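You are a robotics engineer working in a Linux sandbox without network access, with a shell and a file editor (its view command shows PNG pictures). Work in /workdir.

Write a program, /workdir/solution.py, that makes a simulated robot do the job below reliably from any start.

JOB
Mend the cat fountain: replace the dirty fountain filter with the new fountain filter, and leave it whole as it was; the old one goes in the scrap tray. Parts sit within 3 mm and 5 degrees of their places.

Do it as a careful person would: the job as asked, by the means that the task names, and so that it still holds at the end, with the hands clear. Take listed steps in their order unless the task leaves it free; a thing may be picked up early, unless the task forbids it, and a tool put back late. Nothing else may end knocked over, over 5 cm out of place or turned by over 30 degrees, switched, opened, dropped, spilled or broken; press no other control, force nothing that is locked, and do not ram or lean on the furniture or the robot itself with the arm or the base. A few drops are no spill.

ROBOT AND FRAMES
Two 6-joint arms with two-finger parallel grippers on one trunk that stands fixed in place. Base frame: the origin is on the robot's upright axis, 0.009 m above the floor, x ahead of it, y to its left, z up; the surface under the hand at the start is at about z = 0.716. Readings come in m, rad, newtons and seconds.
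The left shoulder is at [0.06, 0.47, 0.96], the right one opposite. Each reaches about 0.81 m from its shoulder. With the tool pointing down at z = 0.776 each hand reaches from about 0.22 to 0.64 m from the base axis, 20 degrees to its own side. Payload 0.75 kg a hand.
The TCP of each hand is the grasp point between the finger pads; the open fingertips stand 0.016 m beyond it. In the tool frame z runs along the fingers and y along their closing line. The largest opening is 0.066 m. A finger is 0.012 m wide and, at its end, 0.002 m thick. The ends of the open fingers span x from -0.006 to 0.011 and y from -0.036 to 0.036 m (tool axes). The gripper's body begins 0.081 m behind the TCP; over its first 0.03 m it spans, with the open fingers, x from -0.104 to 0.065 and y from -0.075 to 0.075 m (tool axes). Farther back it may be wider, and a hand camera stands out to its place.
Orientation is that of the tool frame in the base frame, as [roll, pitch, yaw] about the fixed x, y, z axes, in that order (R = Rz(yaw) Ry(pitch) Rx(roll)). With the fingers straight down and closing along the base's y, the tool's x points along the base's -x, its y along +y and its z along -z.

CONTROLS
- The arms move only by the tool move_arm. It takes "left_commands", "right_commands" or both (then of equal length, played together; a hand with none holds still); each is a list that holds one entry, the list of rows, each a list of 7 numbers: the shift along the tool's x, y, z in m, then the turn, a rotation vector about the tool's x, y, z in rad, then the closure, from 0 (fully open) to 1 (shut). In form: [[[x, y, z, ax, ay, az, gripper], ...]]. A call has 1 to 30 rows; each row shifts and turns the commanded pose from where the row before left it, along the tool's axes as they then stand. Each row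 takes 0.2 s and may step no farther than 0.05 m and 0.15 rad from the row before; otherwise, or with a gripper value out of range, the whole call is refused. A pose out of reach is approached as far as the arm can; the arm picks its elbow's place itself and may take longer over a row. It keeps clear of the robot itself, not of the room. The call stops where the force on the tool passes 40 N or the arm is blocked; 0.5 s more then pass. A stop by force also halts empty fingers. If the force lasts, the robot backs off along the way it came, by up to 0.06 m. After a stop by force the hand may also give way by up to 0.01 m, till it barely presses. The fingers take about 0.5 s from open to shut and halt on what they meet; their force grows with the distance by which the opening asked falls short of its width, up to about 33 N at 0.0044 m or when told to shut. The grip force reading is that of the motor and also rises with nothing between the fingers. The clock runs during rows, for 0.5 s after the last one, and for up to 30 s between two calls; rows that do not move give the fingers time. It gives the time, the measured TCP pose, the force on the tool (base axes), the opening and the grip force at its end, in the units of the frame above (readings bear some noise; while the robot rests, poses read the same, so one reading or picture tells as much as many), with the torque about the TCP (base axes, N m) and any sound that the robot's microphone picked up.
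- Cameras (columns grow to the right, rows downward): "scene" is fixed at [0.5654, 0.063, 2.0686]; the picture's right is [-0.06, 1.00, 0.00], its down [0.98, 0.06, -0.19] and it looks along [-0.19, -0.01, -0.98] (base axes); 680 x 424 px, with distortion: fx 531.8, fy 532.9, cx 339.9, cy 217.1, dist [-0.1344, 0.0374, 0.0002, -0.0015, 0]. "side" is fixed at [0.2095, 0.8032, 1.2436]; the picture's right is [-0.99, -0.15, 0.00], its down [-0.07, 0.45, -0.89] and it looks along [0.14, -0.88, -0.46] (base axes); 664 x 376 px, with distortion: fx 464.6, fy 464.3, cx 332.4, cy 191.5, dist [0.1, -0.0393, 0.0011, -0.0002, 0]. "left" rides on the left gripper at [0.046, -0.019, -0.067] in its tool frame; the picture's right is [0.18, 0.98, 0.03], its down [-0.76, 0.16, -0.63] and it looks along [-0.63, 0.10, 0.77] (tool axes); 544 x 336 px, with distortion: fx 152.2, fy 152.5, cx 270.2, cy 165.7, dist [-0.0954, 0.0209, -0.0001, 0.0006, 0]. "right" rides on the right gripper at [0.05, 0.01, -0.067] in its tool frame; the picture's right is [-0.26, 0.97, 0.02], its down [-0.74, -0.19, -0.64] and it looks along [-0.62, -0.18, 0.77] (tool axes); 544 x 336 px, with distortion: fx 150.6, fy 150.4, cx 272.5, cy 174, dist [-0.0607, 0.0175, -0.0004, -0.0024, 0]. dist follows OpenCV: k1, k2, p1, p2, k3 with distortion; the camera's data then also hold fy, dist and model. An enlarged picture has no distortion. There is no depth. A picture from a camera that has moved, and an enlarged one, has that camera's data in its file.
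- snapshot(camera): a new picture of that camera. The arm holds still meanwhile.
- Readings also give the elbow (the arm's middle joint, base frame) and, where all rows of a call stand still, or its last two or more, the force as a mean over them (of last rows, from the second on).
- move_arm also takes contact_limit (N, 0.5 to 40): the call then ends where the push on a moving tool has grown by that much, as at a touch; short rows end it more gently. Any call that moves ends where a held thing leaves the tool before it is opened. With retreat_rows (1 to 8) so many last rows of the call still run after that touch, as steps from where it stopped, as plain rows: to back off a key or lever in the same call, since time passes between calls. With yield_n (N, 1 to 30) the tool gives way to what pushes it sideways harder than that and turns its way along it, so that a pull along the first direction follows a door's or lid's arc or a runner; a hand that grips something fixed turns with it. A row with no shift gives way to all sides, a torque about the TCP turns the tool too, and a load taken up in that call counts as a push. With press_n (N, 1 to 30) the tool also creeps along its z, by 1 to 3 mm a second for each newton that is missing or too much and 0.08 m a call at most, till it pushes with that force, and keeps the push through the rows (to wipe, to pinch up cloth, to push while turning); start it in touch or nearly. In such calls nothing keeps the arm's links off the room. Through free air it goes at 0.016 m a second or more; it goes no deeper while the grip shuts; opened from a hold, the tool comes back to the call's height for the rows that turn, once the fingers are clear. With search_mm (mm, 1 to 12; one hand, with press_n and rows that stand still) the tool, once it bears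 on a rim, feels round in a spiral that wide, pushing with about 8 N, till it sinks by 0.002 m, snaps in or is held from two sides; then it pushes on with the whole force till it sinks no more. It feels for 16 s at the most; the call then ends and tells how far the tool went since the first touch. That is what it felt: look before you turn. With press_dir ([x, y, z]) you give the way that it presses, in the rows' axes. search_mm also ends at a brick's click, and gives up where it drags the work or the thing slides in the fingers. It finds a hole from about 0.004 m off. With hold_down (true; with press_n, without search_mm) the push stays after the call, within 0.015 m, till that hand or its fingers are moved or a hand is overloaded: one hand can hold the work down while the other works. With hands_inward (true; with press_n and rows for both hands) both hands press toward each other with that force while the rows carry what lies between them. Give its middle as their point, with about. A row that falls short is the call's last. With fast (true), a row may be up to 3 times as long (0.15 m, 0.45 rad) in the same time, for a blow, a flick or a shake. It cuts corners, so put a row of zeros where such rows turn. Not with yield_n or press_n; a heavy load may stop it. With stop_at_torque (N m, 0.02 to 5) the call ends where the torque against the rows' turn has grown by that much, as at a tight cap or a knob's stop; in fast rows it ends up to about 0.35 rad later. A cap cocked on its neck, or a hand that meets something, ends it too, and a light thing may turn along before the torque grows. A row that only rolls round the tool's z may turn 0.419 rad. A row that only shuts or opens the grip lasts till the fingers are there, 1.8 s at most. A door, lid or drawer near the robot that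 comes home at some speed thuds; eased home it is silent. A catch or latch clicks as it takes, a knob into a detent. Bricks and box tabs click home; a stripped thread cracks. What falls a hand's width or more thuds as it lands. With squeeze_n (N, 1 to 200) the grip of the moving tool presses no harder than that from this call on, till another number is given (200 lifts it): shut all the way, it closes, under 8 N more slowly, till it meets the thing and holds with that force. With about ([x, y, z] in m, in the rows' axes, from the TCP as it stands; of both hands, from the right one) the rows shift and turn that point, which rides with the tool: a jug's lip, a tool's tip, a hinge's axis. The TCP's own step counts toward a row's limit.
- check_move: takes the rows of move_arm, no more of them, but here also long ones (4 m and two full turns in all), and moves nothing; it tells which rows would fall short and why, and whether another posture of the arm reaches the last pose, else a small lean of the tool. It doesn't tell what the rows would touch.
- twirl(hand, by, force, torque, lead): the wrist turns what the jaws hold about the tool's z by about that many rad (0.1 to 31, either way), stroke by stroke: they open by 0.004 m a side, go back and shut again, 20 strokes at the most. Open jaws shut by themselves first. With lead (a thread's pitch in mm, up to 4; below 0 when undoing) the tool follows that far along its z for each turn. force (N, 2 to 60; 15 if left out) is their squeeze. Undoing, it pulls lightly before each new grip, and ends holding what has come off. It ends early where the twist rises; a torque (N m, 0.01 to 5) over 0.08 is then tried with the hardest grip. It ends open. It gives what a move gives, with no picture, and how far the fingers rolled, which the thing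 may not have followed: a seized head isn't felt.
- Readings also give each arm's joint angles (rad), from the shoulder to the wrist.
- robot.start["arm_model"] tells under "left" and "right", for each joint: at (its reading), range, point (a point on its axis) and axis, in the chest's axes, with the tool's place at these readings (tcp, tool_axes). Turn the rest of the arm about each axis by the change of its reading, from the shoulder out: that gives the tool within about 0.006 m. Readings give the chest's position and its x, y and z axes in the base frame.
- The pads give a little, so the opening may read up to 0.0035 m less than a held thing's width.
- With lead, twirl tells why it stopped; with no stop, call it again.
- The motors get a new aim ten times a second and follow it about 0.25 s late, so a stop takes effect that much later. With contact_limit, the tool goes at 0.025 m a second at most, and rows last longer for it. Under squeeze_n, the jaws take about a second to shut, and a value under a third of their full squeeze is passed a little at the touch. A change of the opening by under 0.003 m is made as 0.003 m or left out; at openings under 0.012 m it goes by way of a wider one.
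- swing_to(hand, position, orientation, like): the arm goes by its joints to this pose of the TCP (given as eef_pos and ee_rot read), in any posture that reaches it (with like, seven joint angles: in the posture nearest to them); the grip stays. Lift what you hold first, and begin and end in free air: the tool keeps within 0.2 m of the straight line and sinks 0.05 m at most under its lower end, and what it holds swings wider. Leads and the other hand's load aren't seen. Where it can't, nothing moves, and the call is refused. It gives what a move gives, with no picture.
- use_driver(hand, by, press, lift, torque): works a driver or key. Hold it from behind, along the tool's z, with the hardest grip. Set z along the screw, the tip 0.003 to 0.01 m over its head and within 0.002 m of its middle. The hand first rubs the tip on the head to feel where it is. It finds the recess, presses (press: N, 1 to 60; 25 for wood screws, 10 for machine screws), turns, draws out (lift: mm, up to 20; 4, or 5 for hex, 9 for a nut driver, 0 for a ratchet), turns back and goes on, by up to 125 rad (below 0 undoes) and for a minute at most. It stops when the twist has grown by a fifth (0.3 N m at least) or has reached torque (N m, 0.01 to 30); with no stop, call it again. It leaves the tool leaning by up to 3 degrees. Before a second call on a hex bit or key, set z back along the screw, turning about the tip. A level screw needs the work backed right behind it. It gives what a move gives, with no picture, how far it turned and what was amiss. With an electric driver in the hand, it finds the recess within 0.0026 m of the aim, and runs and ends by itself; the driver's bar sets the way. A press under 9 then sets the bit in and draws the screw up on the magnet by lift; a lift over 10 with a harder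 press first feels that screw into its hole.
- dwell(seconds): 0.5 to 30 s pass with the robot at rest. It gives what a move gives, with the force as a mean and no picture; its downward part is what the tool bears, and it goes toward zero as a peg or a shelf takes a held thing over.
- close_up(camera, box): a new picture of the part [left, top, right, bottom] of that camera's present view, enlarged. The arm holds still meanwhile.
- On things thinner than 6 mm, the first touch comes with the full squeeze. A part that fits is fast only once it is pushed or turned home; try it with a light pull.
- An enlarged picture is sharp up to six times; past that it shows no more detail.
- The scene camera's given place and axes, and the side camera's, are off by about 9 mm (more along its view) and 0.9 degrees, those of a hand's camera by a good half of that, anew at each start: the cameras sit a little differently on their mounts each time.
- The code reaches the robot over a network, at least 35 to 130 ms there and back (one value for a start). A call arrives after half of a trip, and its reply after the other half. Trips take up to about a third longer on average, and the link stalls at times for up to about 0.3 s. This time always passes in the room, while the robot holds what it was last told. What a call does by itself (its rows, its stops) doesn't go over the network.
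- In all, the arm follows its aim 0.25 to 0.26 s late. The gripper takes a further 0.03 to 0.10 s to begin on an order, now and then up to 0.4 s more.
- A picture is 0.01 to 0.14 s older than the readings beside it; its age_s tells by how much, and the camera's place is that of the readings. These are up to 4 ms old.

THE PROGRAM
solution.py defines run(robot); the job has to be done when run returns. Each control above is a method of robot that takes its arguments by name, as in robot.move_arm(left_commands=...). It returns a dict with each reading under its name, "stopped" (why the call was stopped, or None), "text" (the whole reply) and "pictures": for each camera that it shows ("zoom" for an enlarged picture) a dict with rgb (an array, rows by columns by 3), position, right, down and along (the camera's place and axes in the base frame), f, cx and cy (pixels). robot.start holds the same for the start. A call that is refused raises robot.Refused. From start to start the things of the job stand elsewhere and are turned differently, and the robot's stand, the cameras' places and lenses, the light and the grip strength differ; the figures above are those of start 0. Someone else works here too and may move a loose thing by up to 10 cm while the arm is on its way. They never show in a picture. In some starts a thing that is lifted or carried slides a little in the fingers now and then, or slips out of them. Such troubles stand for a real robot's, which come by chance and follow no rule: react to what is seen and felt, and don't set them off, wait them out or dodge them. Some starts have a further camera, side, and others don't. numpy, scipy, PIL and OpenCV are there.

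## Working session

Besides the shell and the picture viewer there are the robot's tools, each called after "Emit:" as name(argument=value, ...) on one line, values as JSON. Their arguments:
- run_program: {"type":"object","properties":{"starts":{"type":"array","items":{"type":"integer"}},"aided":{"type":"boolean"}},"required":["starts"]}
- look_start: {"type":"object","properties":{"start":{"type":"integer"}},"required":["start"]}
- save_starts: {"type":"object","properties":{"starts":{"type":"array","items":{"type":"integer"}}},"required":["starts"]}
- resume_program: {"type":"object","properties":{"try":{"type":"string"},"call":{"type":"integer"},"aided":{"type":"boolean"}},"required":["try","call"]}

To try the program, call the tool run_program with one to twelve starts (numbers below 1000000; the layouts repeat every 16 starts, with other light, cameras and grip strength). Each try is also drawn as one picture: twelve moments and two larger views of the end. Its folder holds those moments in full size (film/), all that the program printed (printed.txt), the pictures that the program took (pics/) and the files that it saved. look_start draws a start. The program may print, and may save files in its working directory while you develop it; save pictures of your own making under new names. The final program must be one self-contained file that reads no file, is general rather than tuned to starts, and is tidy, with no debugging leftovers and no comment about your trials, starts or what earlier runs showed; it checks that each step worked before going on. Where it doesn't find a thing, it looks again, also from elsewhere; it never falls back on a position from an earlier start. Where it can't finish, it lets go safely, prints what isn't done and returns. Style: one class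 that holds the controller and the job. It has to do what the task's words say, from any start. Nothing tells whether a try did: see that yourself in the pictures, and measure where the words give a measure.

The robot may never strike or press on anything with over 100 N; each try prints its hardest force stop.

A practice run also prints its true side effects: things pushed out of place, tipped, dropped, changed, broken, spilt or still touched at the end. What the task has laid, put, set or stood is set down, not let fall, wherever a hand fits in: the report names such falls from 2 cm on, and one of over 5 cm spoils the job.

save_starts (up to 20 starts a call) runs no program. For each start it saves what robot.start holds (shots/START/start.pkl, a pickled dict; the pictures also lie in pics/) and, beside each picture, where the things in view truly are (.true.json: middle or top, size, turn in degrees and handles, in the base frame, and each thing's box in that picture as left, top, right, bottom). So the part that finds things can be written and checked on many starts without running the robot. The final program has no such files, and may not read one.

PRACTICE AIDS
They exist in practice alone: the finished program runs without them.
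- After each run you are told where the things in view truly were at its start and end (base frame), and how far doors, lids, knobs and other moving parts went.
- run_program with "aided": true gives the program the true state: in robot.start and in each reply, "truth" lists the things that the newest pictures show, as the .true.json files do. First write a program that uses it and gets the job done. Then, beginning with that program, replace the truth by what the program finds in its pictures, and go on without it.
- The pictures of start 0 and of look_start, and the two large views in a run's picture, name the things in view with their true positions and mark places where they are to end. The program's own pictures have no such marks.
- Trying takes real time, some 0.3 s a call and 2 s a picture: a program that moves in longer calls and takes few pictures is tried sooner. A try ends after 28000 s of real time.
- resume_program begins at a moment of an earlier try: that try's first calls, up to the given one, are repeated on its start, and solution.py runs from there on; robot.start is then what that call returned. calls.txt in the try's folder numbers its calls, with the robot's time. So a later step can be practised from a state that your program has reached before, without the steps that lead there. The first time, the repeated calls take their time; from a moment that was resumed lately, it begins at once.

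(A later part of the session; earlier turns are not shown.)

```bash
cd /workdir && ls && wc -l src/*.py dev.py e9.py && cat src/00_head.py src/10_shapes.py src/20_motion.py
```

```text
an1.py
an10.py
an11.py
an12.py
an13.py
an14.py
an15.py
an16.py
an17.py
an18.py
an19.py
an2.py
an3.py
an4.py
an5.py
an6.py
an7.py
an8.py
an9.py
base0.py
cal.py
cal1.py
cal2.py
cal3.py
cal4.py
crop.py
dev.py
e1.py
e10.py
e11.py
e12.py
e13.py
e14.py
e2.py
e3.py
e4.py
e5.py
e5h.py
e6.py
e7.py
e8.py
e9.py
ed.py
kin.py
lg.sh
mont.py
off.py
ov.sh
pics
plot.py
runs
shots
show.py
solution.py
src
src_v0
src_v1
start0
tip2.py
tip3.py
tip4.py
tip_ev.txt
tips.pkl
tips.py
tipset.py
tipshow.py
v
whole.pkl
  138 src/00_head.py
   35 src/10_shapes.py
  204 src/20_motion.py
  268 src/30_vision.py
  183 src/40_plan.py
  455 src/50_job.py
   75 dev.py
    2 e9.py
 1360 total
"""Replace the filter of a cat fountain and put the fountain together again.

The flower spout and the cover are lifted off and parked on the table, the dirty
filter goes into the scrap tray, and the new filter, the cover and the spout go
onto the riser pipe.  Every grasp and every fit is steered by matching the outline
of the part to a picture of the hand's own camera.  Units are m, rad, N and s.
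"""
from functools import lru_cache
from types import SimpleNamespace as Record

import cv2
import numpy as np
from scipy import ndimage
from scipy.spatial.transform import Rotation

UP = np.array([0.0, 0.0, 1.0])
AROUND = np.array([[1, 0, 0], [0, 1, 0], [-1, 0, 0], [0, -1, 0]])
HANDS = ("left", "right")
JOINTS = [0, 1, 3, 4, 5, 6]             # the readings that belong to moving joints

# How an edge looks: any step, a thin line, or a step to one of these tints on its inner side.
ANY, RIDGE, BRIGHT, DARK, BLUE, RED, YELLOW = range(7)
TINTS = np.array([[0, 0, 0], [0, 0, 0], [1, 1, 1], [-1, -1, -1], [-3, 1, 2], [2, -1, -1], [1, 1, -2]]) / 3

# The three straight edges that bound an open fingertip, in the tool frame.
FINGER_EDGES = 1e-3 * np.array([[[14.1, 44.44, -8.0], [9.19, 34.28, 16.0]],
                                [[9.2, 33.0, 16.0], [-0.2, 33.0, 16.0]],
                                [[-0.19, 32.11, 16.0], [-13.05, 35.62, -20.0]]])
FINGERTIPS = np.vstack([FINGER_EDGES, FINGER_EDGES[:, ::-1] * [1, -1, 1]])
FULL_OPENING = 0.066

# Points on the outside of a hand, from the fingers to the wrist, in the tool frame.
HAND = 1e-3 * np.array([(x, side * y, z) for side in (1, -1) for x, y, z in [
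    (4, 36, 12), (-15, 52, -30), (20, 52, -30), (0, 70, -60), (60, 25, -70), (65, 25, -105),
    (30, 75, -85), (-30, 75, -85), (30, 40, -85), (0, 75, -112), (-65, 22, -85),
    (-104, 22, -81), (-115, 22, -112), (35, 35, -150), (-35, 35, -150), (30, 30, -200), (-30, 30, -200)]])
PLATFORM_FRONT, PLATFORM_TOP = 0.17, 0.84   # the slab that carries both arms

# The map of the table.
CELL = 0.005
CELLS = np.moveaxis(np.mgrid[0:0.9:CELL, -0.8:0.8:CELL, 0:1][..., 0], 0, -1)
CRUISE = 0.175                              # height of an empty hand's ways over the table
LEANS = np.radians([0, 12, 24, 32, 38, 44, 50])
SIDES = np.radians(np.arange(10, 351, 10))  # where the fingers point, from straight away from the shoulder
PIPE_TOP = 0.107
UPRIGHT = 0.12                              # a thing that seems to lean by less stands level
ATTEMPTS = 6                                # for each step of the job

# The soft joints: lag in rad (at no reach, and per m of reach), stiffness in N m/rad.
SAG = 1e-3 * np.array([[0, 0, 7, 1, 1.5, 0], [0, 45, 0, 0, 0, 0]])
FRICTION = 1e-3 * np.array([[2.7, 7, 10, 3.5, 5, 3.5], [0, 26, 0, 0, 0, 0]])
STIFFNESS = np.array([160, 150, 230, 30, 30, 30])


def turn(vector):
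    """Rotation matrix of a rotation vector."""
    return cv2.Rodrigues(np.asarray(vector, float))[0]


def turn_vector(matrix):
    return Rotation.from_matrix(matrix).as_rotvec()


def unit(vector):
    return vector / (np.linalg.norm(vector, axis=-1, keepdims=True) + 1e-12)


def turn_onto(a, b):
    """The least rotation that takes direction a to direction b."""
    axis = np.cross(a, b)
    return turn(unit(axis) * np.arctan2(np.linalg.norm(axis), a @ b))


def heading(angle):
    """Level unit vector(s)."""
    return np.stack([np.cos(angle), np.sin(angle), np.zeros_like(angle)], -1)


def bearing(vector):
    return np.arctan2(vector[..., 1], vector[..., 0])


def easing(rows):
    """A column of shares from 0 to 1 with a gentle start and end."""
    shares = np.linspace(0, 1, int(rows) + 2)[:, None]
    return shares - 0.1 * np.sin(2 * np.pi * shares)


def apart(a, b):
    """Level distance."""
    return np.linalg.norm(np.asarray(a)[..., :2] - np.asarray(b)[..., :2], axis=-1)


def wrap(angle, period=2 * np.pi):
    return (angle + period / 2) % period - period / 2


def arc(radius, height, look, count, centre=(0, 0, 0), middle=0.0, span=2 * np.pi):
    """Outline rows (point, outward normal, look) along a level arc given in mm."""
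    normals = heading(middle + span * ((np.arange(count) + 0.5) / count - 0.5))
    points = 1e-3 * (np.asarray(centre) + radius * normals + height * UP)
    return np.column_stack([points, normals, np.full(count, look)])


def square(half, height, look, count):
    """Outline rows along the straight sides of a level square given in mm."""
    normals = np.repeat(heading(np.arange(4) * np.pi / 2), count, axis=0)
    along = np.tile(np.linspace(-0.8, 0.8, count), 4)[:, None] * np.cross(UP, normals)
    points = 1e-3 * (half * (normals + along) + height * UP)
    return np.column_stack([points, normals, np.full(4 * count, look)])


def shape(edges, discs, period=0.0):
    """Edges to look for, and level rings (inner, outer, height in mm) that hide things."""
    rows = np.vstack(edges)
    return Record(points=rows[:, :3], normals=rows[:, 3:6], looks=rows[:, 6].astype(int),
                  discs=1e-3 * np.array(discs, float).reshape(-1, 3), period=period)


def attitude(azimuth, lean):
    """Tool rotation(s) with the camera toward azimuth and the fingers leaning out that way."""
    lean = np.asarray(lean)[..., None]
    x = heading(azimuth) * np.cos(lean) + UP * np.sin(lean)
    z = heading(azimuth) * np.sin(lean) - UP * np.cos(lean)
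    return np.stack([x, np.cross(z, x), z], -1)


def placed(points, pose):
    """Points of a body that stands at one or many poses."""
    return pose[0][..., None, :] + points @ np.swapaxes(pose[1], -1, -2)


def tilt_of(rotation):
    return np.arccos(np.clip(rotation[2, 2], -1, 1))


def yaw_of(rotation):
    return bearing(turn_onto(rotation[:, 2], UP) @ rotation[:, 0])


def cover_edges(z):
    return [arc(88, z + 8.4, ANY, 70), arc(83.3, z + 9.3, RIDGE, 70),
            arc(65.3, z + 9.6, RIDGE, 60), arc(49.3, z + 9.9, RIDGE, 50)]


def spout_edges(z):
    petals = [arc(8.7, z + 25.5, BRIGHT, 11, 18.8 * heading(a), a, 2.2) for a in np.arange(8) * np.pi / 4]
    return petals + [arc(10.5, z + 27.6, YELLOW, 36)]


def filter_edges(z):
    return [arc(43, z + 12.1, BRIGHT, 90), arc(16, z + 27, BRIGHT, 50)]


BASIN_EDGES = [arc(86, 75, BLUE, 70), arc(86, 75, BRIGHT, 50), arc(80.8, 75, DARK, 60), arc(81, 7.9, DARK, 50)]
BASIN_DISCS = [(80, 88, 75), (0, 36, 40), (0, 4.5, 106)] + [(0, 7, z) for z in (50, 60, 70, 80, 95)]
SPOUT = shape(spout_edges(0), [(0, 11, 4), (0, 11, 14), (0, 27.5, 25.5)], np.pi / 4)
COVER = shape(cover_edges(0) + [arc(20.75, 26, ANY, 40), arc(7.6, 26, ANY, 30)], [(7.8, 88, 8), (7.8, 21, 18), (7.8, 21, 26)])
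FILTER = shape(filter_edges(0) + [arc(40.35, 12.1, DARK, 30), arc(7.7, 27, DARK, 30)], [(7.8, 43, 0), (7.8, 43, 12), (7.8, 16, 20), (7.8, 16, 27)])
TRAY = shape([square(65, 30, RED, 30)], [(60, 85, 30)], np.pi / 2)

# The fountain as it looks with three, two, one and none of its parts.
WHOLE = shape(cover_edges(69) + spout_edges(96), [(0, 21, 95), (0, 11, 108), (0, 27.5, 121.5)], np.pi / 4)
COVERED = shape(cover_edges(69) + [arc(20.75, 95, ANY, 40)], [(0, 21, 87), (0, 21, 95)])
FILLED = shape(BASIN_EDGES + filter_edges(40), [(0, 43, 52), (0, 16, 67)] + BASIN_DISCS)
EMPTY = shape(BASIN_EDGES + [arc(35.4, 40, ANY, 60), arc(7.2, 95, BRIGHT, 30)], BASIN_DISCS)

# The ways in which a part may lie after a fall.
TILTS = [turn(0.3 * ring * heading(angle)) for ring, count in enumerate((1, 8, 14, 18))
         for angle in np.arange(count) * 2 * np.pi / count]


class FountainMender:
    """Controller of both arms and the job that they do."""

    def __init__(self, robot):
        self.robot = robot
        self.readings = dict(robot.start)
        self.sounds = ""
        self.scene_shift = np.zeros(3)
        self.arms = {name: self.make_arm(name) for name in HANDS}
        self.make_things()

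    # ------------------------------------------------------------------ kinematics

    def make_arm(self, name):
        start = self.robot.start
        model = start["arm_model"][name]
        shoulder, elbow, wrist = np.array(model["point"])[[1, 3, 5]]
        links = np.diff([shoulder, elbow, wrist, model["tcp"]], axis=0)
        arm = Record(name=name, shoulder=shoulder + start["chest position"], links=np.linalg.norm(links, axis=1),
                     mirror=np.array([1, -np.sign(shoulder[1]), 1]), limits=np.array(model["range"])[JOINTS],
                     crank=model["at"][3] - np.arccos(unit(links[0]) @ unit(links[1])),
                     skew=np.eye(3),         # turns the tool as read into the tool as seen
                     trim=np.zeros((3, 6)),  # learnt lag of each joint, by its way of moving
                     closure=0.0, load=None, pressing=False)
        self.guess_aim(arm)
        position, rotation = self.read_pose(arm)
        camera = start["pictures"][name]
        arm.eye = rotation.T @ (np.array(camera["position"]) - position)
        arm.eye_axes = np.array([camera[key] for key in ("right", "down", "along")]) @ rotation
        return arm

    def other(self, arm):
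        return self.arms["left" if arm.name == "right" else "right"]

    def read_pose(self, arm):
        return (np.array(self.readings[arm.name + "_eef_pos"]),
                Rotation.from_euler("xyz", self.readings[arm.name + "_ee_rot"]).as_matrix())

    def tool_pose(self, arm):
        position, rotation = self.read_pose(arm)
        return position, arm.skew @ rotation

    def joints(self, arm):
        return self.inverse(arm, *self.read_pose(arm))

    def opening(self, arm):
        return self.readings[arm.name + "_gripper_width"]

    def force(self, arm):
        return np.array(self.readings[arm.name + "_contact_force"])

    @staticmethod
    def forward(arm, joints):
        """Tool position and rotation for one or many sets of joint angles."""
        waist, shoulder, elbow = joints[..., :3].T
        upper, fore = (Rotation.from_euler("ZY", np.stack([waist, shoulder + bend], -1)) for bend in (arm.crank, elbow))
        hand = fore * Rotation.from_euler("ZYZ", joints[..., 3:])
        position = sum(link.apply(length * UP) for link, length in zip((upper, fore, hand), arm.links))
        return arm.shoulder + position * arm.mirror, hand.as_matrix() * np.outer(arm.mirror, arm.mirror)

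    @staticmethod
    def inverse(arm, position, rotation):
        """Joint angles for one or many poses; out of reach, those of the outstretched arm."""
        upper, fore, hand = arm.links
        x, y, z = ((position - hand * rotation[..., 2] - arm.shoulder) * arm.mirror).T
        bend = np.arccos(np.clip((x * x + y * y + z * z - upper ** 2 - fore ** 2) / (2 * upper * fore), -1, 1))
        slope = np.arctan2(np.hypot(x, y), z) - np.arctan2(fore * np.sin(bend), upper + fore * np.cos(bend))
        waist = np.arctan2(y, x)
        wrist = (Rotation.from_euler("ZY", np.stack([waist, slope + bend], -1)).inv()
                 * Rotation.from_matrix(rotation * np.outer(arm.mirror, arm.mirror)))
        return np.stack([waist, slope - arm.crank, bend + arm.crank, *wrist.as_euler("ZYZ").T], -1)

    # ------------------------------------------------------------------ motion

    def guess_aim(self, arm):
        """At the start and after a stop, the command is what holds the arm where it is."""
        sag = SAG[0] + SAG[1] * apart(self.read_pose(arm)[0], arm.shoulder)
        arm.aim, arm.aim_known = self.forward(arm, self.joints(arm) - sag), False

    def send(self, arm, poses):
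        """Command the tool through poses."""
        rows, trail = [], [arm.aim]
        for position, rotation in poses:
            start, axes = trail[-1]
            shift, twist = position - start, turn_vector(axes.T @ rotation)
            pieces = int(max(np.linalg.norm(shift) / 0.048, np.linalg.norm(twist) / 0.145)) + 1
            for k in range(1, pieces + 1):
                rows.append([float(v) for v in (*(trail[-1][1].T @ shift / pieces), *(twist / pieces), arm.closure)])
                trail.append((start + shift * k / pieces, axes @ turn(twist * k / pieces)))
        for first in range(0, len(rows), 30):
            self.readings.update(self.robot.move_arm(**{arm.name + "_commands": [rows[first:first + 30]]}))
            self.sounds += "".join(line for line in self.readings["text"].splitlines() if line.startswith("heard"))
            arm.aim, trouble = trail[min(first + 30, len(rows))], self.readings["stopped"]
            if trouble:
                for either in self.arms.values():
                    self.guess_aim(either)
            if arm.load and self.opening(arm) < 0.018:
                trouble = f"the {arm.load.name} slipped out of the fingers"
                self.unload(arm)
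            if trouble:
                raise RuntimeError(trouble)

    def follow(self, arm, path, push=None):
        """Lead the joints along a path, each by its sag and its friction.

        In free air (push is None) the remaining lag is learnt.  Otherwise the soft
        joints are wound up so far that the tool ends up exerting the force push."""
        ways = (np.sign(np.gradient(path, axis=0)) * (np.ptp(path, axis=0) > 0.0008)).astype(int)
        lever = apart(self.forward(arm, path)[0], arm.shoulder)[:, None]
        lead = np.zeros(6)
        if push is not None:
            slopes = (self.forward(arm, path[-1] + 1e-5 * np.eye(6))[0] - self.forward(arm, path[-1])[0]) / 1e-5
            lead = slopes @ push / STIFFNESS
            ways = np.where(np.abs(lead) > 0.003, np.sign(lead), ways).astype(int)
        lag = SAG[0] + SAG[1] * lever - ways * (FRICTION[0] + FRICTION[1] * lever) + arm.trim[ways, np.arange(6)]
        commands = path - lag + lead
        if lead.any():
            commands = np.linspace(self.inverse(arm, *arm.aim), commands[-1], len(path) + 3)[1:]
        self.send(arm, zip(*self.forward(arm, commands)))
        miss = np.abs(ways[-1]) * wrap(self.joints(arm) - path[-1])
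        if push is None and arm.aim_known:
            arm.trim[ways[-1], np.arange(6)] += 0.7 * np.clip(miss, -0.006, 0.006)
            arm.trim = np.clip(arm.trim, -0.025, 0.025)
        elif push is None:
            arm.aim = self.forward(arm, commands[-1] + np.clip(miss, -0.02, 0.02))

    def move(self, arm, position, rotation=None, speed=0.12, push=None):
        """Go directly to a pose; long level ways curve round the shoulder."""
        start, axes = self.read_pose(arm)
        goal = axes if rotation is None else arm.skew.T @ rotation
        swing = (bearing(position - arm.shoulder) - bearing(start - arm.shoulder)) * UP
        shift = turn(-swing) @ (position - arm.shoulder) - (start - arm.shoulder)
        twist = turn_vector(axes.T @ turn(-swing) @ goal)
        shares = easing(max(np.linalg.norm(position - start) / (0.2 * speed), np.linalg.norm(twist) / 0.09))
        swings, twists = (Rotation.from_rotvec(shares * vector).as_matrix() for vector in (swing, twist))
        places = arm.shoulder + np.einsum("nij,nj->ni", swings, start - arm.shoulder + shares * shift)
        path = np.unwrap(self.inverse(arm, places, swings @ axes @ twists), axis=0)
        if self.strain(arm, path[1:]).max() == np.inf:
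            raise RuntimeError(f"the {arm.name} hand cannot reach {np.round(position, 2)}")
        self.follow(arm, self.arched(arm, path) if apart(position, start) > 0.06 else path, push)

    def arched(self, arm, path):
        """Raise the middle of a path until the hand and its load pass over the clutter."""
        poses = self.forward(arm, path)
        points = placed(np.vstack([HAND, placed(arm.load.radius * AROUND, arm.hold)]) if arm.load else HAND, poses)
        lack = 0.025 - self.clearance(self.table + self.clutter, points, 0.07).min()
        from_ends = np.minimum(apart(points, points[0]).max(1), apart(points, points[-1]).max(1))
        rises = np.clip(lack, 0, 1.5 * from_ends)
        return path - np.outer(rises / apart(poses[0], arm.shoulder), np.eye(6)[1])

    def arrive(self, arm, position, rotation, speed=0.06):
        """Come down to a pose with a short run-up of every joint, so that friction acts the same each time."""
        goal, above = (self.inverse(arm, position + rise * UP, arm.skew.T @ rotation) for rise in (0, 0.008))
        run_up = np.where(goal < above - 0.0005, -1, 1) * np.maximum(np.abs(goal - above), 0.008)
        place, axes = self.forward(arm, goal - run_up)
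        self.move(arm, place, arm.skew @ axes, speed)
        self.follow(arm, goal - run_up * (1 - easing(2)))

    def sink(self, arm, depth, step=0.003):
        """Go on downward in steps; True as soon as the hand meets something."""
        heights = [self.read_pose(arm)[0][2]]
        for count in range(1, round(depth / step) + 1):
            self.send(arm, [(arm.aim[0] - share * step * UP, arm.aim[1]) for share in (0.5, 1)])
            heights.append(self.read_pose(arm)[0][2])
            if heights[-2] - heights[-1] < 0.4 * step and heights[0] - heights[-1] < count * step - 0.003:
                return True
        return False

    @staticmethod
    def strain(arm, joints):
        """Cost of postures near joint limits, the outstretched arm or the straight wrist."""
        margin = np.minimum(joints - arm.limits[:, 0], arm.limits[:, 1] - joints).min(-1)
        margins = np.stack([margin, 0.5 * (joints[..., 2] - arm.crank - 0.33), 0.6 * joints[..., 4]], -1)
        return np.where(margins.min(-1) > 0.02, np.sum((0.15 / np.maximum(margins, 0.02)) ** 3, -1), np.inf)

    def set_jaws(self, arm, opening):
        arm.closure = float(np.clip(1 - opening / FULL_OPENING, 0, 1))
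        self.send(arm, [arm.aim] * 2)

    def travel(self, arm, position, rotation):
        """Take the empty hand up, and in an arc over everything to a pose at cruising height or more."""
        start = self.read_pose(arm)[0]
        if start[2] < self.table + CRUISE - 0.01:
            self.move(arm, np.r_[start[:2], self.table + CRUISE])
        first = self.joints(arm)
        change = self.inverse(arm, position, rotation) - first
        shares = easing(np.abs(change / [0.08, 0.08, 0.1, 0.14, 0.14, 0.14]).max())
        path = first + shares * change
        path[:, 1] -= min(0.25, 0.2 * np.abs(change).max()) * np.sin(np.pi * shares[:, 0])
        self.follow(arm, self.arched(arm, path))

    def park(self, arm):
        """Take a hand out of the way, to where its camera overlooks its side of the table."""
        position, rotation = arm.shoulder + [0.21, -0.05, 0.12] * arm.mirror, attitude(np.pi + 1.2 * arm.mirror[1], 0)
        if np.linalg.norm(self.read_pose(arm)[0] - position) > 0.03:
            self.travel(arm, position, rotation)
        if not arm.aim_known:
            self.readings.update(self.robot.swing_to(
                hand=arm.name, position=position.tolist(), like=self.readings[arm.name + "_joint angles"],
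                orientation=Rotation.from_matrix(rotation).as_euler("xyz").tolist()))
            arm.aim, arm.aim_known = (position, rotation), True

    def park_both(self):
        for arm in self.arms.values():
            self.park(arm)
```

```bash
cd /workdir && cat src/30_vision.py src/40_plan.py
```

```text
    # ------------------------------------------------------------------ cameras

    @staticmethod
    def project(view, points):
        """Pixels of points; those that the lens cannot see get pixels far outside."""
        local = (np.asarray(points) - view.place) @ view.axes.T
        depth = np.maximum(local[..., 2], 1e-4)
        x, y = local[..., 0] / depth, local[..., 1] / depth
        r2 = np.minimum(x * x + y * y, 50.0)
        k1, k2, p1, p2, _ = view.dist
        scale = 1 + r2 * (k1 + k2 * r2)
        u = view.cx + view.f * (x * scale + 2 * p1 * x * y + p2 * (r2 + 2 * x * x))
        v = view.cy + view.fy * (y * scale + 2 * p2 * x * y + p1 * (r2 + 2 * y * y))
        sound = (r2 < 8) & (1 + r2 * (3 * k1 + 5 * k2 * r2) > 0.1)
        return np.where(sound[..., None], np.stack([u, v], -1), -1e4)

    @staticmethod
    def in_frame(view, pixels, margin=2):
        size = np.array(view.rgb.shape[1::-1])
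        return np.all((pixels >= margin) & (pixels <= size - 1 - margin), axis=-1)

    @staticmethod
    def sample(image, pixels):
        """Colours at an array of pixels."""
        grid = pixels.reshape(len(pixels), -1, 2).astype(np.float32)
        values = [cv2.remap(image, grid[first:first + 30000], None, cv2.INTER_LINEAR, borderMode=cv2.BORDER_REPLICATE)
                  for first in range(0, len(grid), 30000)]
        return np.vstack(values).reshape(pixels.shape[:-1] + image.shape[2:])

    def make_view(self, camera, picture):
        """A picture with the best known pose of its camera, and what stands in its way."""
        view = Record(camera=camera, rgb=picture["rgb"].astype(np.float32),
                      f=picture["f"], fy=picture.get("fy", picture["f"]),
                      cx=picture["cx"], cy=picture["cy"], dist=picture.get("dist", np.zeros(5)),
                      place=np.array(picture["position"], float), fingers=[], screens=[],
                      axes=np.array([picture[key] for key in ("right", "down", "along")], float))
        if camera in HANDS:
            arm = self.arms[camera]
            position, rotation = self.tool_pose(arm)
            view.place, view.axes = position + rotation @ arm.eye, arm.eye_axes @ rotation.T
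            for side in (1, -1):
                ends = self.finger_edges(arm, side) - arm.eye
                view.fingers.append(side * unit(np.cross(ends[:, 0], ends[:, 1])) @ rotation.T)
        else:
            view.place += self.scene_shift
        return view

    def look(self, camera, points=None):
        """A new view: the whole picture, or an enlargement that holds the given points."""
        if points is not None:
            whole = self.make_view(camera, self.robot.start["pictures"][camera])
            pixels = self.project(whole, points)
            pixels = pixels[self.in_frame(whole, pixels, -60)]
            if len(pixels):
                size = np.array(whole.rgb.shape[1::-1])
                half = np.clip(np.ptp(pixels, axis=0) * 0.53 + 4, size / 12, size / 2)
                middle = np.clip((pixels.min(0) + pixels.max(0)) / 2, half, size - half)
                box = [int(value) for value in (*(middle - half), *(middle + half))]
                return self.make_view(camera, self.robot.close_up(camera=camera, box=box)["pictures"]["zoom"])
        return self.make_view(camera, self.robot.snapshot(camera=camera)["pictures"][camera])

    def finger_edges(self, arm, side):
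        closed_by = (FULL_OPENING - self.opening(arm)) / 2
        return (FINGER_EDGES - [0, closed_by, 0]) * [1, side, 1]

    @staticmethod
    def hidden(place, points, screens):
        """Which points lie behind one of the screens (shape and pose), seen from a place."""
        hidden = np.zeros(points.shape[:-1], bool)
        for form, (origin, rotation) in screens:
            local, eye = (points - origin) @ rotation, (place - origin) @ rotation
            for inner, outer, height in form.discs:
                share = (height - local[..., 2]) / (eye[2] - local[..., 2])
                radius = apart(local + share[..., None] * (eye - local), (0, 0))
                behind = (local[..., 2] < height - 0.003) & (share > 0) & (share < 1)
                hidden |= behind & (radius > inner - 0.0004) & (radius < outer + 0.0015)
        return hidden

    def in_sight(self, view, points, screens=()):
        """Which points are in the picture and hidden by neither fingers nor parts."""
        seen = self.in_frame(view, self.project(view, points))
        for planes in view.fingers:
            seen &= np.any(unit(points - view.place) @ planes.T > 0.015, axis=-1)
        return seen & ~self.hidden(view.place, points, [*view.screens, *screens])

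    def fingertip_view(self, arm):
        """A view of a hand's own fingertips, in the tool frame."""
        view = self.look(arm.name, placed(1.3 * FINGERTIPS.reshape(-1, 3), self.tool_pose(arm)))
        view.place, view.axes, view.fingers = arm.eye, arm.eye_axes, []
        return view

    def calibrate_eye(self, arm):
        """Correct the place of a hand's camera by where it sees the fingertips, before four backgrounds."""
        views = [self.fingertip_view(arm)]
        self.park(arm)
        position, rotation = self.tool_pose(arm)
        for angle in (0.6, -0.6, 0):
            self.move(arm, position, turn(angle * UP) @ rotation)
            views.append(self.fingertip_view(arm))
        tips = shape([[*(a + (b - a) * share), *unit(np.cross(a - arm.eye, b - arm.eye)), ANY]
                      for a, b in FINGERTIPS for share in np.linspace(0.08, 0.92, 24)], [])
        shifts = 1e-3 * np.mgrid[-16:16:0.8, -16:16:0.8, -20:21:2].reshape(3, -1).T @ arm.eye_axes
        points, contrast = tips.points[::3] + shifts[:, None], 0
        for view in views:
            light = np.log(cv2.GaussianBlur(view.rgb.max(2), (0, 0), 1.5) + 10)
            outside, inside = (self.sample(light, self.project(view, points + step * tips.normals[::3]))
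                               for step in (0.0008, -0.0008))
            contrast += np.minimum(np.abs(outside - inside), 0.25).mean(1)
        guess = shifts[contrast.argmax()], np.eye(3)
        fits = [self.fit(view, tips, guess, [0.002] * 3 + [0.006] * 3, 0.0015) for view in views]
        middle = np.median([fit.pose[0] for fit in fits], axis=0)
        fit = min(fits, key=lambda fit: np.linalg.norm(fit.pose[0] - middle))
        if fit.support < 0.6:
            raise RuntimeError(f"the {arm.name} camera does not see its fingertips")
        shift, twist = fit.pose
        self.say('EYE', arm.name, shift * 1e3, [round(float(fit.support), 2) for fit in fits])  # DEV
        arm.eye, arm.eye_axes = twist.T @ (arm.eye - shift), arm.eye_axes @ twist

    # ------------------------------------------------------------------ finding outlines

    def edge_profiles(self, view, form, pose, reach):
        """Edge strength across every visible outline point, within reach of it.

        Returns the strengths, their offsets in pixels, and how many pixels each
        point moves across its edge for a shift and a turn of the part."""
        origin, rotation = pose
        points = origin + form.points @ rotation.T
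        seen = self.in_sight(view, points, [(form, pose)])
        if seen.sum() < 12:
            return None
        points, normals, looks = points[seen], form.normals[seen] @ rotation.T, form.looks[seen]
        pixels = self.project(view, points)
        level = np.abs(form.normals[seen, 2:]) < 1e-9
        tangents = np.cross(np.where(level, rotation[:, 2], unit(view.place - points)), normals)
        along = unit(self.project(view, points + 1e-5 * tangents) - pixels)
        across = along[:, ::-1] * [1, -1]
        across *= np.sign(np.sum(across * (self.project(view, points + 1e-5 * normals) - pixels), 1))[:, None]
        moves = [*np.eye(3), *(np.cross(axis, points - points.mean(0)) for axis in np.eye(3))]
        slopes = np.column_stack([np.sum((self.project(view, points + 1e-5 * move) - pixels) * across, 1) / 1e-5
                                  for move in moves])
        scale = np.median(np.linalg.norm(slopes[:, :3], axis=1))
        span = max(3.0, reach * scale)
        step = max(0.25, span / 30)
        offsets = np.arange(-np.ceil(span / step), np.ceil(span / step) + 1) * step
        blur = max(0.7, 0.8 * step)
        grid = (pixels[:, None, None] + offsets[:, None, None] * across[:, None, None]
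                + np.array([-1.5, 0, 1.5])[:, None] * along[:, None, None])
        colours = self.sample(cv2.GaussianBlur(view.rgb, (0, 0), blur), grid).mean(2)
        change = ndimage.gaussian_filter1d(colours, 0.5 * blur / step, axis=1, order=1, mode="nearest") * blur / step
        strength = np.sqrt(np.mean(change ** 2, axis=2))
        tinted, ridge = looks > RIDGE, looks == RIDGE
        strength[tinted] = np.maximum(-np.sum(change * TINTS[looks, None], axis=2), 0)[tinted]
        strength[ridge] = 1.5 * ndimage.gaussian_filter1d(strength[ridge], max(1.3, 0.0006 * scale, 1.6 * blur) / step,
                                                          axis=1, mode="nearest")
        return Record(strength=strength, offsets=offsets, step=step, slopes=slopes, scale=scale,
                      pivot=points.mean(0), seen=seen, pixels=pixels, across=across)

    @staticmethod
    def best_change(profiles, spread):
        """Cross-entropy search for the change of pose that lays most points on edges."""
        random = np.random.default_rng(0)
        worth = profiles.strength / (profiles.strength + 3.0)
        mean, covariance = np.zeros(6), np.diag(spread ** 2)
        for blur in (3.0, 2.5, 2.0, 1.5, 1.2, 1.0, 0.8, 0.6):
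            table = ndimage.gaussian_filter1d(worth, blur, axis=1, mode="nearest")
            table[:, [0, -1]] = np.median(table, axis=1)[:, None]
            tries = random.multivariate_normal(mean, covariance, 900, method="cholesky")
            cells = np.rint((tries @ profiles.slopes.T - profiles.offsets[0]) / profiles.step).astype(int)
            scores = table[np.arange(len(table)), np.clip(cells, 0, table.shape[1] - 1)].mean(1)
            best = tries[np.argsort(0.002 * np.sum((tries / spread) ** 2, 1) - scores)[:40]]
            mean, covariance = best.mean(0), 1.5 * np.cov(best.T) + np.diag((0.02 * spread) ** 2)
        return best[:5].mean(0)

    def fit(self, view, form, pose, spread, reach):
        """Refine a pose, known to within spread (shifts and turns), on a picture's edges."""
        spread = np.array(spread, float)
        result = Record(pose=pose, support=0.0, share=0.0)
        total = np.zeros(6)
        for stage, stage_reach in enumerate((reach, max(0.4 * reach, 0.001), 0.0012, 0.0008)):
            profiles = self.edge_profiles(view, form, pose, stage_reach)
            if profiles is None:
                return Record(pose=pose, support=0.0, share=0.0)
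            if stage < 2:
                change = self.best_change(profiles, spread * ([1] * 6, [0.3] * 3 + [0.6] * 3)[stage])
            else:
                strength, slopes = profiles.strength, profiles.slopes
                peak = np.argmax(strength * (1 - 0.4 * (profiles.offsets / profiles.offsets[0]) ** 2), 1)
                height = strength[np.arange(len(peak)), peak]
                clear = (peak > 0) & (peak < strength.shape[1] - 1) & (height > 1.0 + 1.3 * strength.min(1))
                tolerance = max(0.6, 0.0003 * profiles.scale)
                change = np.zeros(6)
                for _ in range(8):
                    misses = profiles.offsets[peak] - slopes @ change
                    weights = clear * height / (height + 4.0) / (1 + (misses / tolerance) ** 2) ** 2 / tolerance ** 2
                    information = slopes.T @ (slopes * weights[:, None]) + np.diag(spread ** -2.0)
                    change += np.linalg.solve(information, slopes.T @ (weights * misses) - (total + change) / spread ** 2)
                result.support = np.mean(clear & (np.abs(misses) < 1.3 * tolerance))
                result.share = profiles.seen.mean()
                result.doubt = np.sqrt(np.diag(np.linalg.inv(information)))
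                result.dbg = (profiles, peak, clear, misses, tolerance)  # DEV
            total += change
            twist = turn(change[3:])
            pose = result.pose = (profiles.pivot + change[:3] + twist @ (pose[0] - profiles.pivot), twist @ pose[1])
        return result

    def search(self, view, form, centre, radius, attitudes, rises=(0.0,), count=2):
        """The likeliest poses of a shape within radius of centre, by matching edge directions."""
        cell = 0.002
        margin, size = int(np.linalg.norm(form.points, axis=1).max() / cell) + 1, 2 * int(radius / cell) + 1
        steps = (np.arange(size + 2 * margin) - size // 2 - margin) * cell
        plane = np.stack([*np.meshgrid(steps, steps), np.zeros((len(steps),) * 2)], -1) + centre
        ray = centre - view.place
        image = cv2.GaussianBlur(view.rgb, (0, 0), max(0.3, 0.35 * cell * view.f / np.linalg.norm(ray)))

        @lru_cache(None)
        def directions(level):
            """The picture's edges laid on a level plane, as complex numbers of twice their angle."""
            points = plane + level * 2 * cell * UP
            dy, dx = np.gradient(self.sample(image, self.project(view, points)), axis=(0, 1))
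            xx, yy, xy = (cv2.GaussianBlur(term.mean(2), (0, 0), 0.7) for term in (dx * dx, dy * dy, dx * dy))
            return (yy - xx - 2j * xy) * self.in_sight(view, points) / (xx + yy + 12)

        yaws = np.arange(0, form.period - 0.01, np.pi / 20) if form.period else [0.0]
        poses = [(rise * UP, attitude @ turn(yaw * UP)) for rise in rises for attitude in attitudes for yaw in yaws]
        best, which = np.zeros((size, size)), np.zeros((size, size), int)
        for index, pose in enumerate(poses):
            points, tangents = placed(form.points, pose), np.cross(UP, form.normals) @ pose[1].T
            shown = ~self.hidden(-ray, points, [(form, pose)])
            weights = np.exp(-2j * bearing(tangents - ray * tangents[:, 2:] / ray[2])) / shown.sum()
            spots = np.rint(points / cell / [1, 1, 2]).astype(int) + [margin, margin, 0]
            score = sum(directions(level)[y:y + size, x:x + size] * complex(weight)
                        for (x, y, level), weight in zip(spots[shown], weights[shown])).real
            which[score > best], best = index, np.maximum(best, score)
        places, found = plane[margin:-margin, margin:-margin], []
        best[apart(places, centre) > radius] = 0
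        while len(found) < count and best.max() > 0.05:
            peak = np.unravel_index(best.argmax(), best.shape)
            found.append((places[peak] + poses[which[peak]][0], poses[which[peak]][1]))
            best[apart(places, places[peak]) < 0.008] = 0
        return found

    def match(self, view, form, pose, radius, rise, tilt):
        """The best fit of a shape whose pose is known to within a radius, a rise and a tilt."""
        guesses = self.search(view, form, pose[0], radius, [pose[1]], (-rise, 0, rise)) if radius else []
        spread = [0.003, 0.003, rise / 2, tilt, tilt, 0.1]
        first = max((self.fit(view, form, guess, spread, 0.008) for guess in guesses or [pose]), key=lambda fit: fit.support)
        return max(first, self.fit(view, form, first.pose, spread, 0.005), key=lambda fit: fit.support)

    def dark_disc(self, view, centre, white):
        """Place and likelihood of the pipe's tip near centre: an even disc, dark grey beside the points white."""
        image = cv2.GaussianBlur(view.rgb, (0, 0), 1)
        plane = centre + 0.0002 * np.moveaxis(np.mgrid[-70:71, -70:71, 0:1][..., 0], 0, -1)
        colours = np.where(self.in_sight(view, plane)[..., None], self.sample(image, self.project(view, plane)), np.nan)
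        windows = np.lib.stride_tricks.sliding_window_view(colours, (41, 41), (0, 1))[..., ::2, ::2]
        radii = 0.0002 * np.hypot(*np.mgrid[-20:21:2, -20:21:2])
        faces, rims = windows[..., radii < 0.003], windows[..., np.abs(radii - 0.0038) < 0.0003]
        shown = np.isfinite(faces).mean((2, 3)) > 0.25
        if not shown.any():
            return centre, 0.0
        faces, rims, places = faces[shown], rims[shown], plane[20:-20, 20:-20][shown]
        colour = np.nanmedian(faces[..., ::3], axis=2)
        face, rim = (np.nan_to_num(np.clip(np.linalg.norm(zone - colour[..., None], axis=1) / 4.3 - 1.5, -1, 1)).mean(1)
                     for zone in (faces, rims))
        red, green, blue = np.log((colour + 5) / (np.median(self.sample(image, self.project(view, white)), axis=0) + 5)).T
        scores = 0.5 * rim - face - 3 * np.maximum(green + 0.3, 0) - 8 * np.maximum(np.abs(red - blue - 0.05) - 0.07, 0)
        weights = np.exp((scores - scores.max()) / 0.03) * (apart(places, places[scores.argmax()]) < 0.001)
        return weights @ places / weights.sum(), scores.max()

    # ------------------------------------------------------------------ the things and the room

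    def make_things(self):
        """The things of the job.  A part is gripped at the height grip, by the point pad of the tool."""
        def part(name, form, radius, height, seat, grip, pad, width, on_pipe=True):
            return Record(name=name, form=form, radius=radius, height=height, seat=seat, grip=grip,
                          pad=np.array(pad), width=width, on_pipe=on_pipe, pose=None, taken_by=None, failed=[])

        self.spout = part("flower spout", SPOUT, 0.0275, 0.032, 0.096, 0.025, (0.003, 0, 0.003), 0.053)
        self.cover = part("cover", COVER, 0.088, 0.026, 0.069, 0.019, (0.0045, 0, 0.010), 0.040)
        self.dirty = part("dirty filter", FILTER, 0.043, 0.027, 0.040, 0.021, (0.0045, 0, 0.010), 0.030)
        self.fresh = part("new filter", FILTER, 0.043, 0.027, 0.040, 0.021, (0.0045, 0, 0.010), 0.030, False)
        self.parts = [self.spout, self.cover, self.dirty, self.fresh]
        self.basin = Record(name="fountain", form=EMPTY, radius=0.088, height=0.079, on_pipe=False, pose=None)
        self.tray = Record(name="scrap tray", form=TRAY, radius=0.085, height=0.030, on_pipe=False, pose=None)
        self.things = [self.cover, self.basin, self.tray, self.spout, self.dirty, self.fresh]
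        self.table = 0.725
        self.bare = np.zeros(CELLS.shape[:2], bool)     # cells known to be table with no clutter on it
        self.clutter = np.zeros(CELLS.shape[:2])        # height of what else stands there

    def form_of(self, thing):
        if thing is not self.basin:
            return thing.form
        if self.cover.on_pipe:
            return WHOLE if self.spout.on_pipe else COVERED
        return FILLED if self.dirty.on_pipe or self.fresh.on_pipe else EMPTY

    def pose_of(self, thing):
        return self.seat_of(thing) if thing.on_pipe else thing.pose

    def seat_of(self, part):
        return self.basin.pose[0] + part.seat * UP, self.basin.pose[1]

    def standing(self, but=None):
        """The things that no hand holds."""
        gone = [but] + [arm.load for arm in self.arms.values()]
        return [thing for thing in self.things if all(thing is not other for other in gone)]

    def map_table(self, views):
        """Tell bare table from clutter: it is smooth, of one colour and joins the fountain."""
        cells = CELLS + self.table * UP
        screens = [(Record(discs=[(0, thing.radius, z) for z in np.linspace(0.004, thing.height, 6)]), self.pose_of(thing))
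                   for thing in self.standing()]
        bare, known = np.zeros_like(self.bare), np.zeros_like(self.bare)
        seed = apart(cells, self.basin.pose[0]) < self.basin.radius + 0.07
        for view in views:
            covered = self.in_sight(view, cells) & (cells[..., 0] > PLATFORM_FRONT)
            if view.camera in HANDS:
                covered &= apart(cells, view.place) < 0.45
            seen = covered & self.in_sight(view, cells, screens)
            if seen.sum() < 100:
                continue
            blur = max(0.8, 0.5 * CELL * view.f / (view.place[2] - self.table))
            colours = np.log(self.sample(cv2.GaussianBlur(view.rgb, (0, 0), blur), self.project(view, cells)) + 20)
            detail = np.abs(colours - cv2.GaussianBlur(colours, (0, 0), 1.5)).max(2)
            smooth = seen & (detail < 0.014 + 3 * np.percentile(detail[seen], 20))
            labels, count = ndimage.label(ndimage.binary_erosion(smooth, iterations=3))
            patches = sorted((labels == label for label in np.unique(labels[seed | bare]) if label), key=np.sum)
            for patch in patches:
                tint = np.median(colours[patch], axis=0) - np.median(colours[patches[-1]], axis=0)
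                if np.ptp(tint) < 0.05 and abs(tint.mean()) < 0.5:
                    bare |= ndimage.binary_dilation(patch, iterations=1 if view.camera in HANDS else 4) & ~known
            known |= ndimage.binary_erosion(covered, iterations=2)
        for thing in self.standing():
            if thing is not self.tray:
                bare |= apart(cells, self.pose_of(thing)[0]) < thing.radius + 0.01
        top = np.zeros(bare.shape, np.uint8)
        outline = cv2.convexHull(cv2.findNonZero(bare.astype(np.uint8)))
        cv2.fillConvexPoly(top, cv2.convexHull(np.vstack([outline, outline + np.int32([0, 0.2 / CELL])])), 1)
        other = (top > 0) & known & ~bare
        for thing in self.standing():
            other &= apart(cells, self.pose_of(thing)[0]) > thing.radius + 0.03
        self.bare, self.clutter = bare, other * np.minimum(0.02 + 2.5 * CELL * ndimage.distance_transform_edt(other), 0.2)

    def relief(self, but=None):
        """Height of everything that a hand could run into."""
        heights = np.where(CELLS[..., 0] < PLATFORM_FRONT, PLATFORM_TOP, self.table + self.clutter)
        for thing in self.standing(but):
            origin = self.pose_of(thing)[0]
            distance = apart(CELLS, origin)
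            for inner, outer, height in thing.form.discs:
                heights = np.maximum(heights, ((distance >= inner) & (distance < outer)) * (origin[2] + height))
        return heights

    @staticmethod
    def clearance(relief, points, margin):
        """Least height of each set of points over the relief, widened by margin."""
        size = 2 * int(margin / CELL) + 1
        widened = cv2.dilate(relief, cv2.getStructuringElement(cv2.MORPH_ELLIPSE, (size, size)))
        index = np.clip(np.rint((points - CELLS[0, 0])[..., :2] / CELL).astype(int), 0, np.array(relief.shape) - 1)
        return (points[..., 2] - widened[index[..., 0], index[..., 1]]).min(-1)

    # ------------------------------------------------------------------ planning

    def rate(self, arm, positions, rotations, relief):
        """Cost of working at poses and of coming down to them."""
        above = positions + np.maximum(self.table + CRUISE - positions[:, 2:], 0.03) * UP
        cost = sum(self.strain(arm, self.inverse(arm, places, rotations)) for places in (positions, above))
        points = placed(HAND[HAND[:, 2] < 0], (positions, rotations))
        body = HAND[HAND[:, 2] < 0, 2] < -0.05
        for chosen, margin, weight in ((points, 0.005, 1000), (points[:, body], 0.015, 400), (points[:, body], 0.035, 30)):
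            cost += weight * np.clip(0.7 * margin - self.clearance(relief, chosen, margin), 0, 0.03)
        return cost

    def stances(self, arm, part, pose, relief):
        """Every way for a hand to hold a part at a pose, by lean and by side of approach."""
        origin, axis = pose[0], pose[1][:, 2]
        leans, azimuths = (grid.ravel() for grid in np.meshgrid(LEANS, bearing(origin - arm.shoulder) + SIDES, indexing="ij"))
        rotations = turn_onto(UP, axis) @ attitude(azimuths, leans)
        positions = origin + part.grip * axis - rotations @ part.pad
        cost = self.rate(arm, positions, rotations, relief) + 8 * (leans - 0.42) ** 2 + 4 * apart(origin, arm.shoulder)
        tips = placed(FINGER_EDGES[1] * [[1, 1, 1], [1, -1, 1]], (positions, rotations))
        cost += 2000 * np.maximum(0.002 - self.clearance(relief, tips, 0), 0)
        squint = np.arccos(unit(rotations @ (arm.eye - part.pad)) @ axis)  # the camera has to see down the bore
        cost += 30 * np.maximum(squint - 0.17, 0) ** 2
        if arm.load and pose is part.pose:
            likeness = np.sum(rotations * self.tool_pose(arm)[1], axis=(1, 2))
            cost = np.where(likeness == likeness.max(), 0, np.inf)
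        return Record(cost=cost.reshape(len(LEANS), -1), azimuths=azimuths[:len(SIDES)])

    def parking_spots(self, part, arm):
        """Some roomy places on the table, each with its cost."""
        room = CELL * ndimage.distance_transform_edt(self.bare)
        for thing in self.standing(part):
            room = np.minimum(room, apart(CELLS, self.pose_of(thing)[0]) - thing.radius - 0.01)
        slack = room - part.radius
        cost = (100 * np.maximum(0.05 - slack, 0) + 4 * apart(CELLS, self.basin.pose[0])
                + 40 * np.maximum(np.abs(apart(CELLS, arm.shoulder) - 0.42) - 0.12, 0))
        cost[slack < 0.005] = np.inf
        spots = []
        while len(spots) < 6 and cost.min() < 20:
            spot = CELLS.reshape(-1, 3)[cost.argmin()]
            spots.append(((spot + self.table * UP, np.eye(3)), cost.min()))
            cost[apart(CELLS, spot) < 0.05] = np.inf
        return spots

    def plan(self, part, target):
        """The hand and the grip with which a part best gets to a target (None: onto the table)."""
        source, relief = self.pose_of(part), self.relief(part)
        change = np.abs(SIDES - SIDES[:, None])
        best = Record(cost=60.0, arm=None)
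        for arm in [arm for arm in self.arms.values() if arm.load] or self.arms.values():
            here = self.stances(arm, part, source, relief)
            if part is self.spout and part.on_pipe:
                facing = bearing(self.other(arm).shoulder - source[0])
                here.cost += 10 * np.maximum(np.abs(wrap(here.azimuths - facing)) - 0.6, 0) ** 2
            for goal, cost in [(self.goal_of(part, target), 0)] if target else self.parking_spots(part, arm):
                there = self.stances(arm, part, goal, relief)
                twist = np.zeros_like(change)
                if target is self.basin and part.taken_by:  # put back just as it was taken
                    twist = wrap(there.azimuths - here.azimuths[:, None] + yaw_of(source[1]) - yaw_of(goal[1]))
                    there.cost += 2 * np.abs(wrap(there.azimuths - part.taken_by.azimuth)) + 2 * (arm is not part.taken_by.arm)
                costs = here.cost[:, :, None] + there.cost[:, None] + np.where(change < 2, 0.3 * change, np.inf)
                costs += cost + 3 * np.abs(twist)
                for failed in part.failed:
                    costs += 1.5 * (arm is failed.arm) * (np.abs(wrap(there.azimuths - failed.end_azimuth)) < 0.25)
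                    costs += 1.5 * (arm is failed.arm) * (np.abs(wrap(here.azimuths - failed.azimuth)) < 0.25)[:, None]
                i, j, k = np.unravel_index(costs.argmin(), costs.shape)
                if costs[i, j, k] < best.cost:
                    best = Record(cost=costs[i, j, k], arm=arm, lean=LEANS[i], azimuth=here.azimuths[j], goal=goal,
                                  end_azimuth=there.azimuths[k] - np.clip(twist[j, k], -0.1, 0.1))
        if not best.arm:
            raise RuntimeError(f"no hand has a clear way with the {part.name}")
        return best

    def goal_of(self, part, target):
        return self.seat_of(part) if target is self.basin else (target.pose[0] + 0.004 * UP, target.pose[1])

    def plan_hold(self, arm, other_hand):
        """Where the fingers press on the cover, from its middle, and how, clear of the other hand."""
        centre = self.basin.pose[0] + self.basin.height * UP
        leans, azimuths = (grid.ravel() for grid in np.meshgrid(np.radians([35, 40, 45, 50, 55, 60]), bearing(centre - arm.shoulder) + SIDES))
        rotations = attitude(azimuths, leans)
        offsets = -0.045 * heading(azimuths) - rotations @ [0, 0, 0.016]
        hands = placed(HAND[HAND[:, 2] < -0.05], (centre + offsets, rotations))
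        gaps = np.linalg.norm(hands[:, :, None] - other_hand, axis=-1).min((1, 2))
        cost = self.rate(arm, centre + offsets + 0.004 * UP, rotations, self.relief(self.cover))
        cost += 300 * np.maximum(0.06 - gaps, 0) + 3 * leans
        if cost.min() == np.inf:
            raise RuntimeError(f"the {arm.name} hand cannot hold the fountain down")
        self.dbg = (cost.min(), gaps[cost.argmin()], np.degrees([leans[cost.argmin()], azimuths[cost.argmin()]]))  # DEV
        return offsets[cost.argmin()], rotations[cost.argmin()]
```

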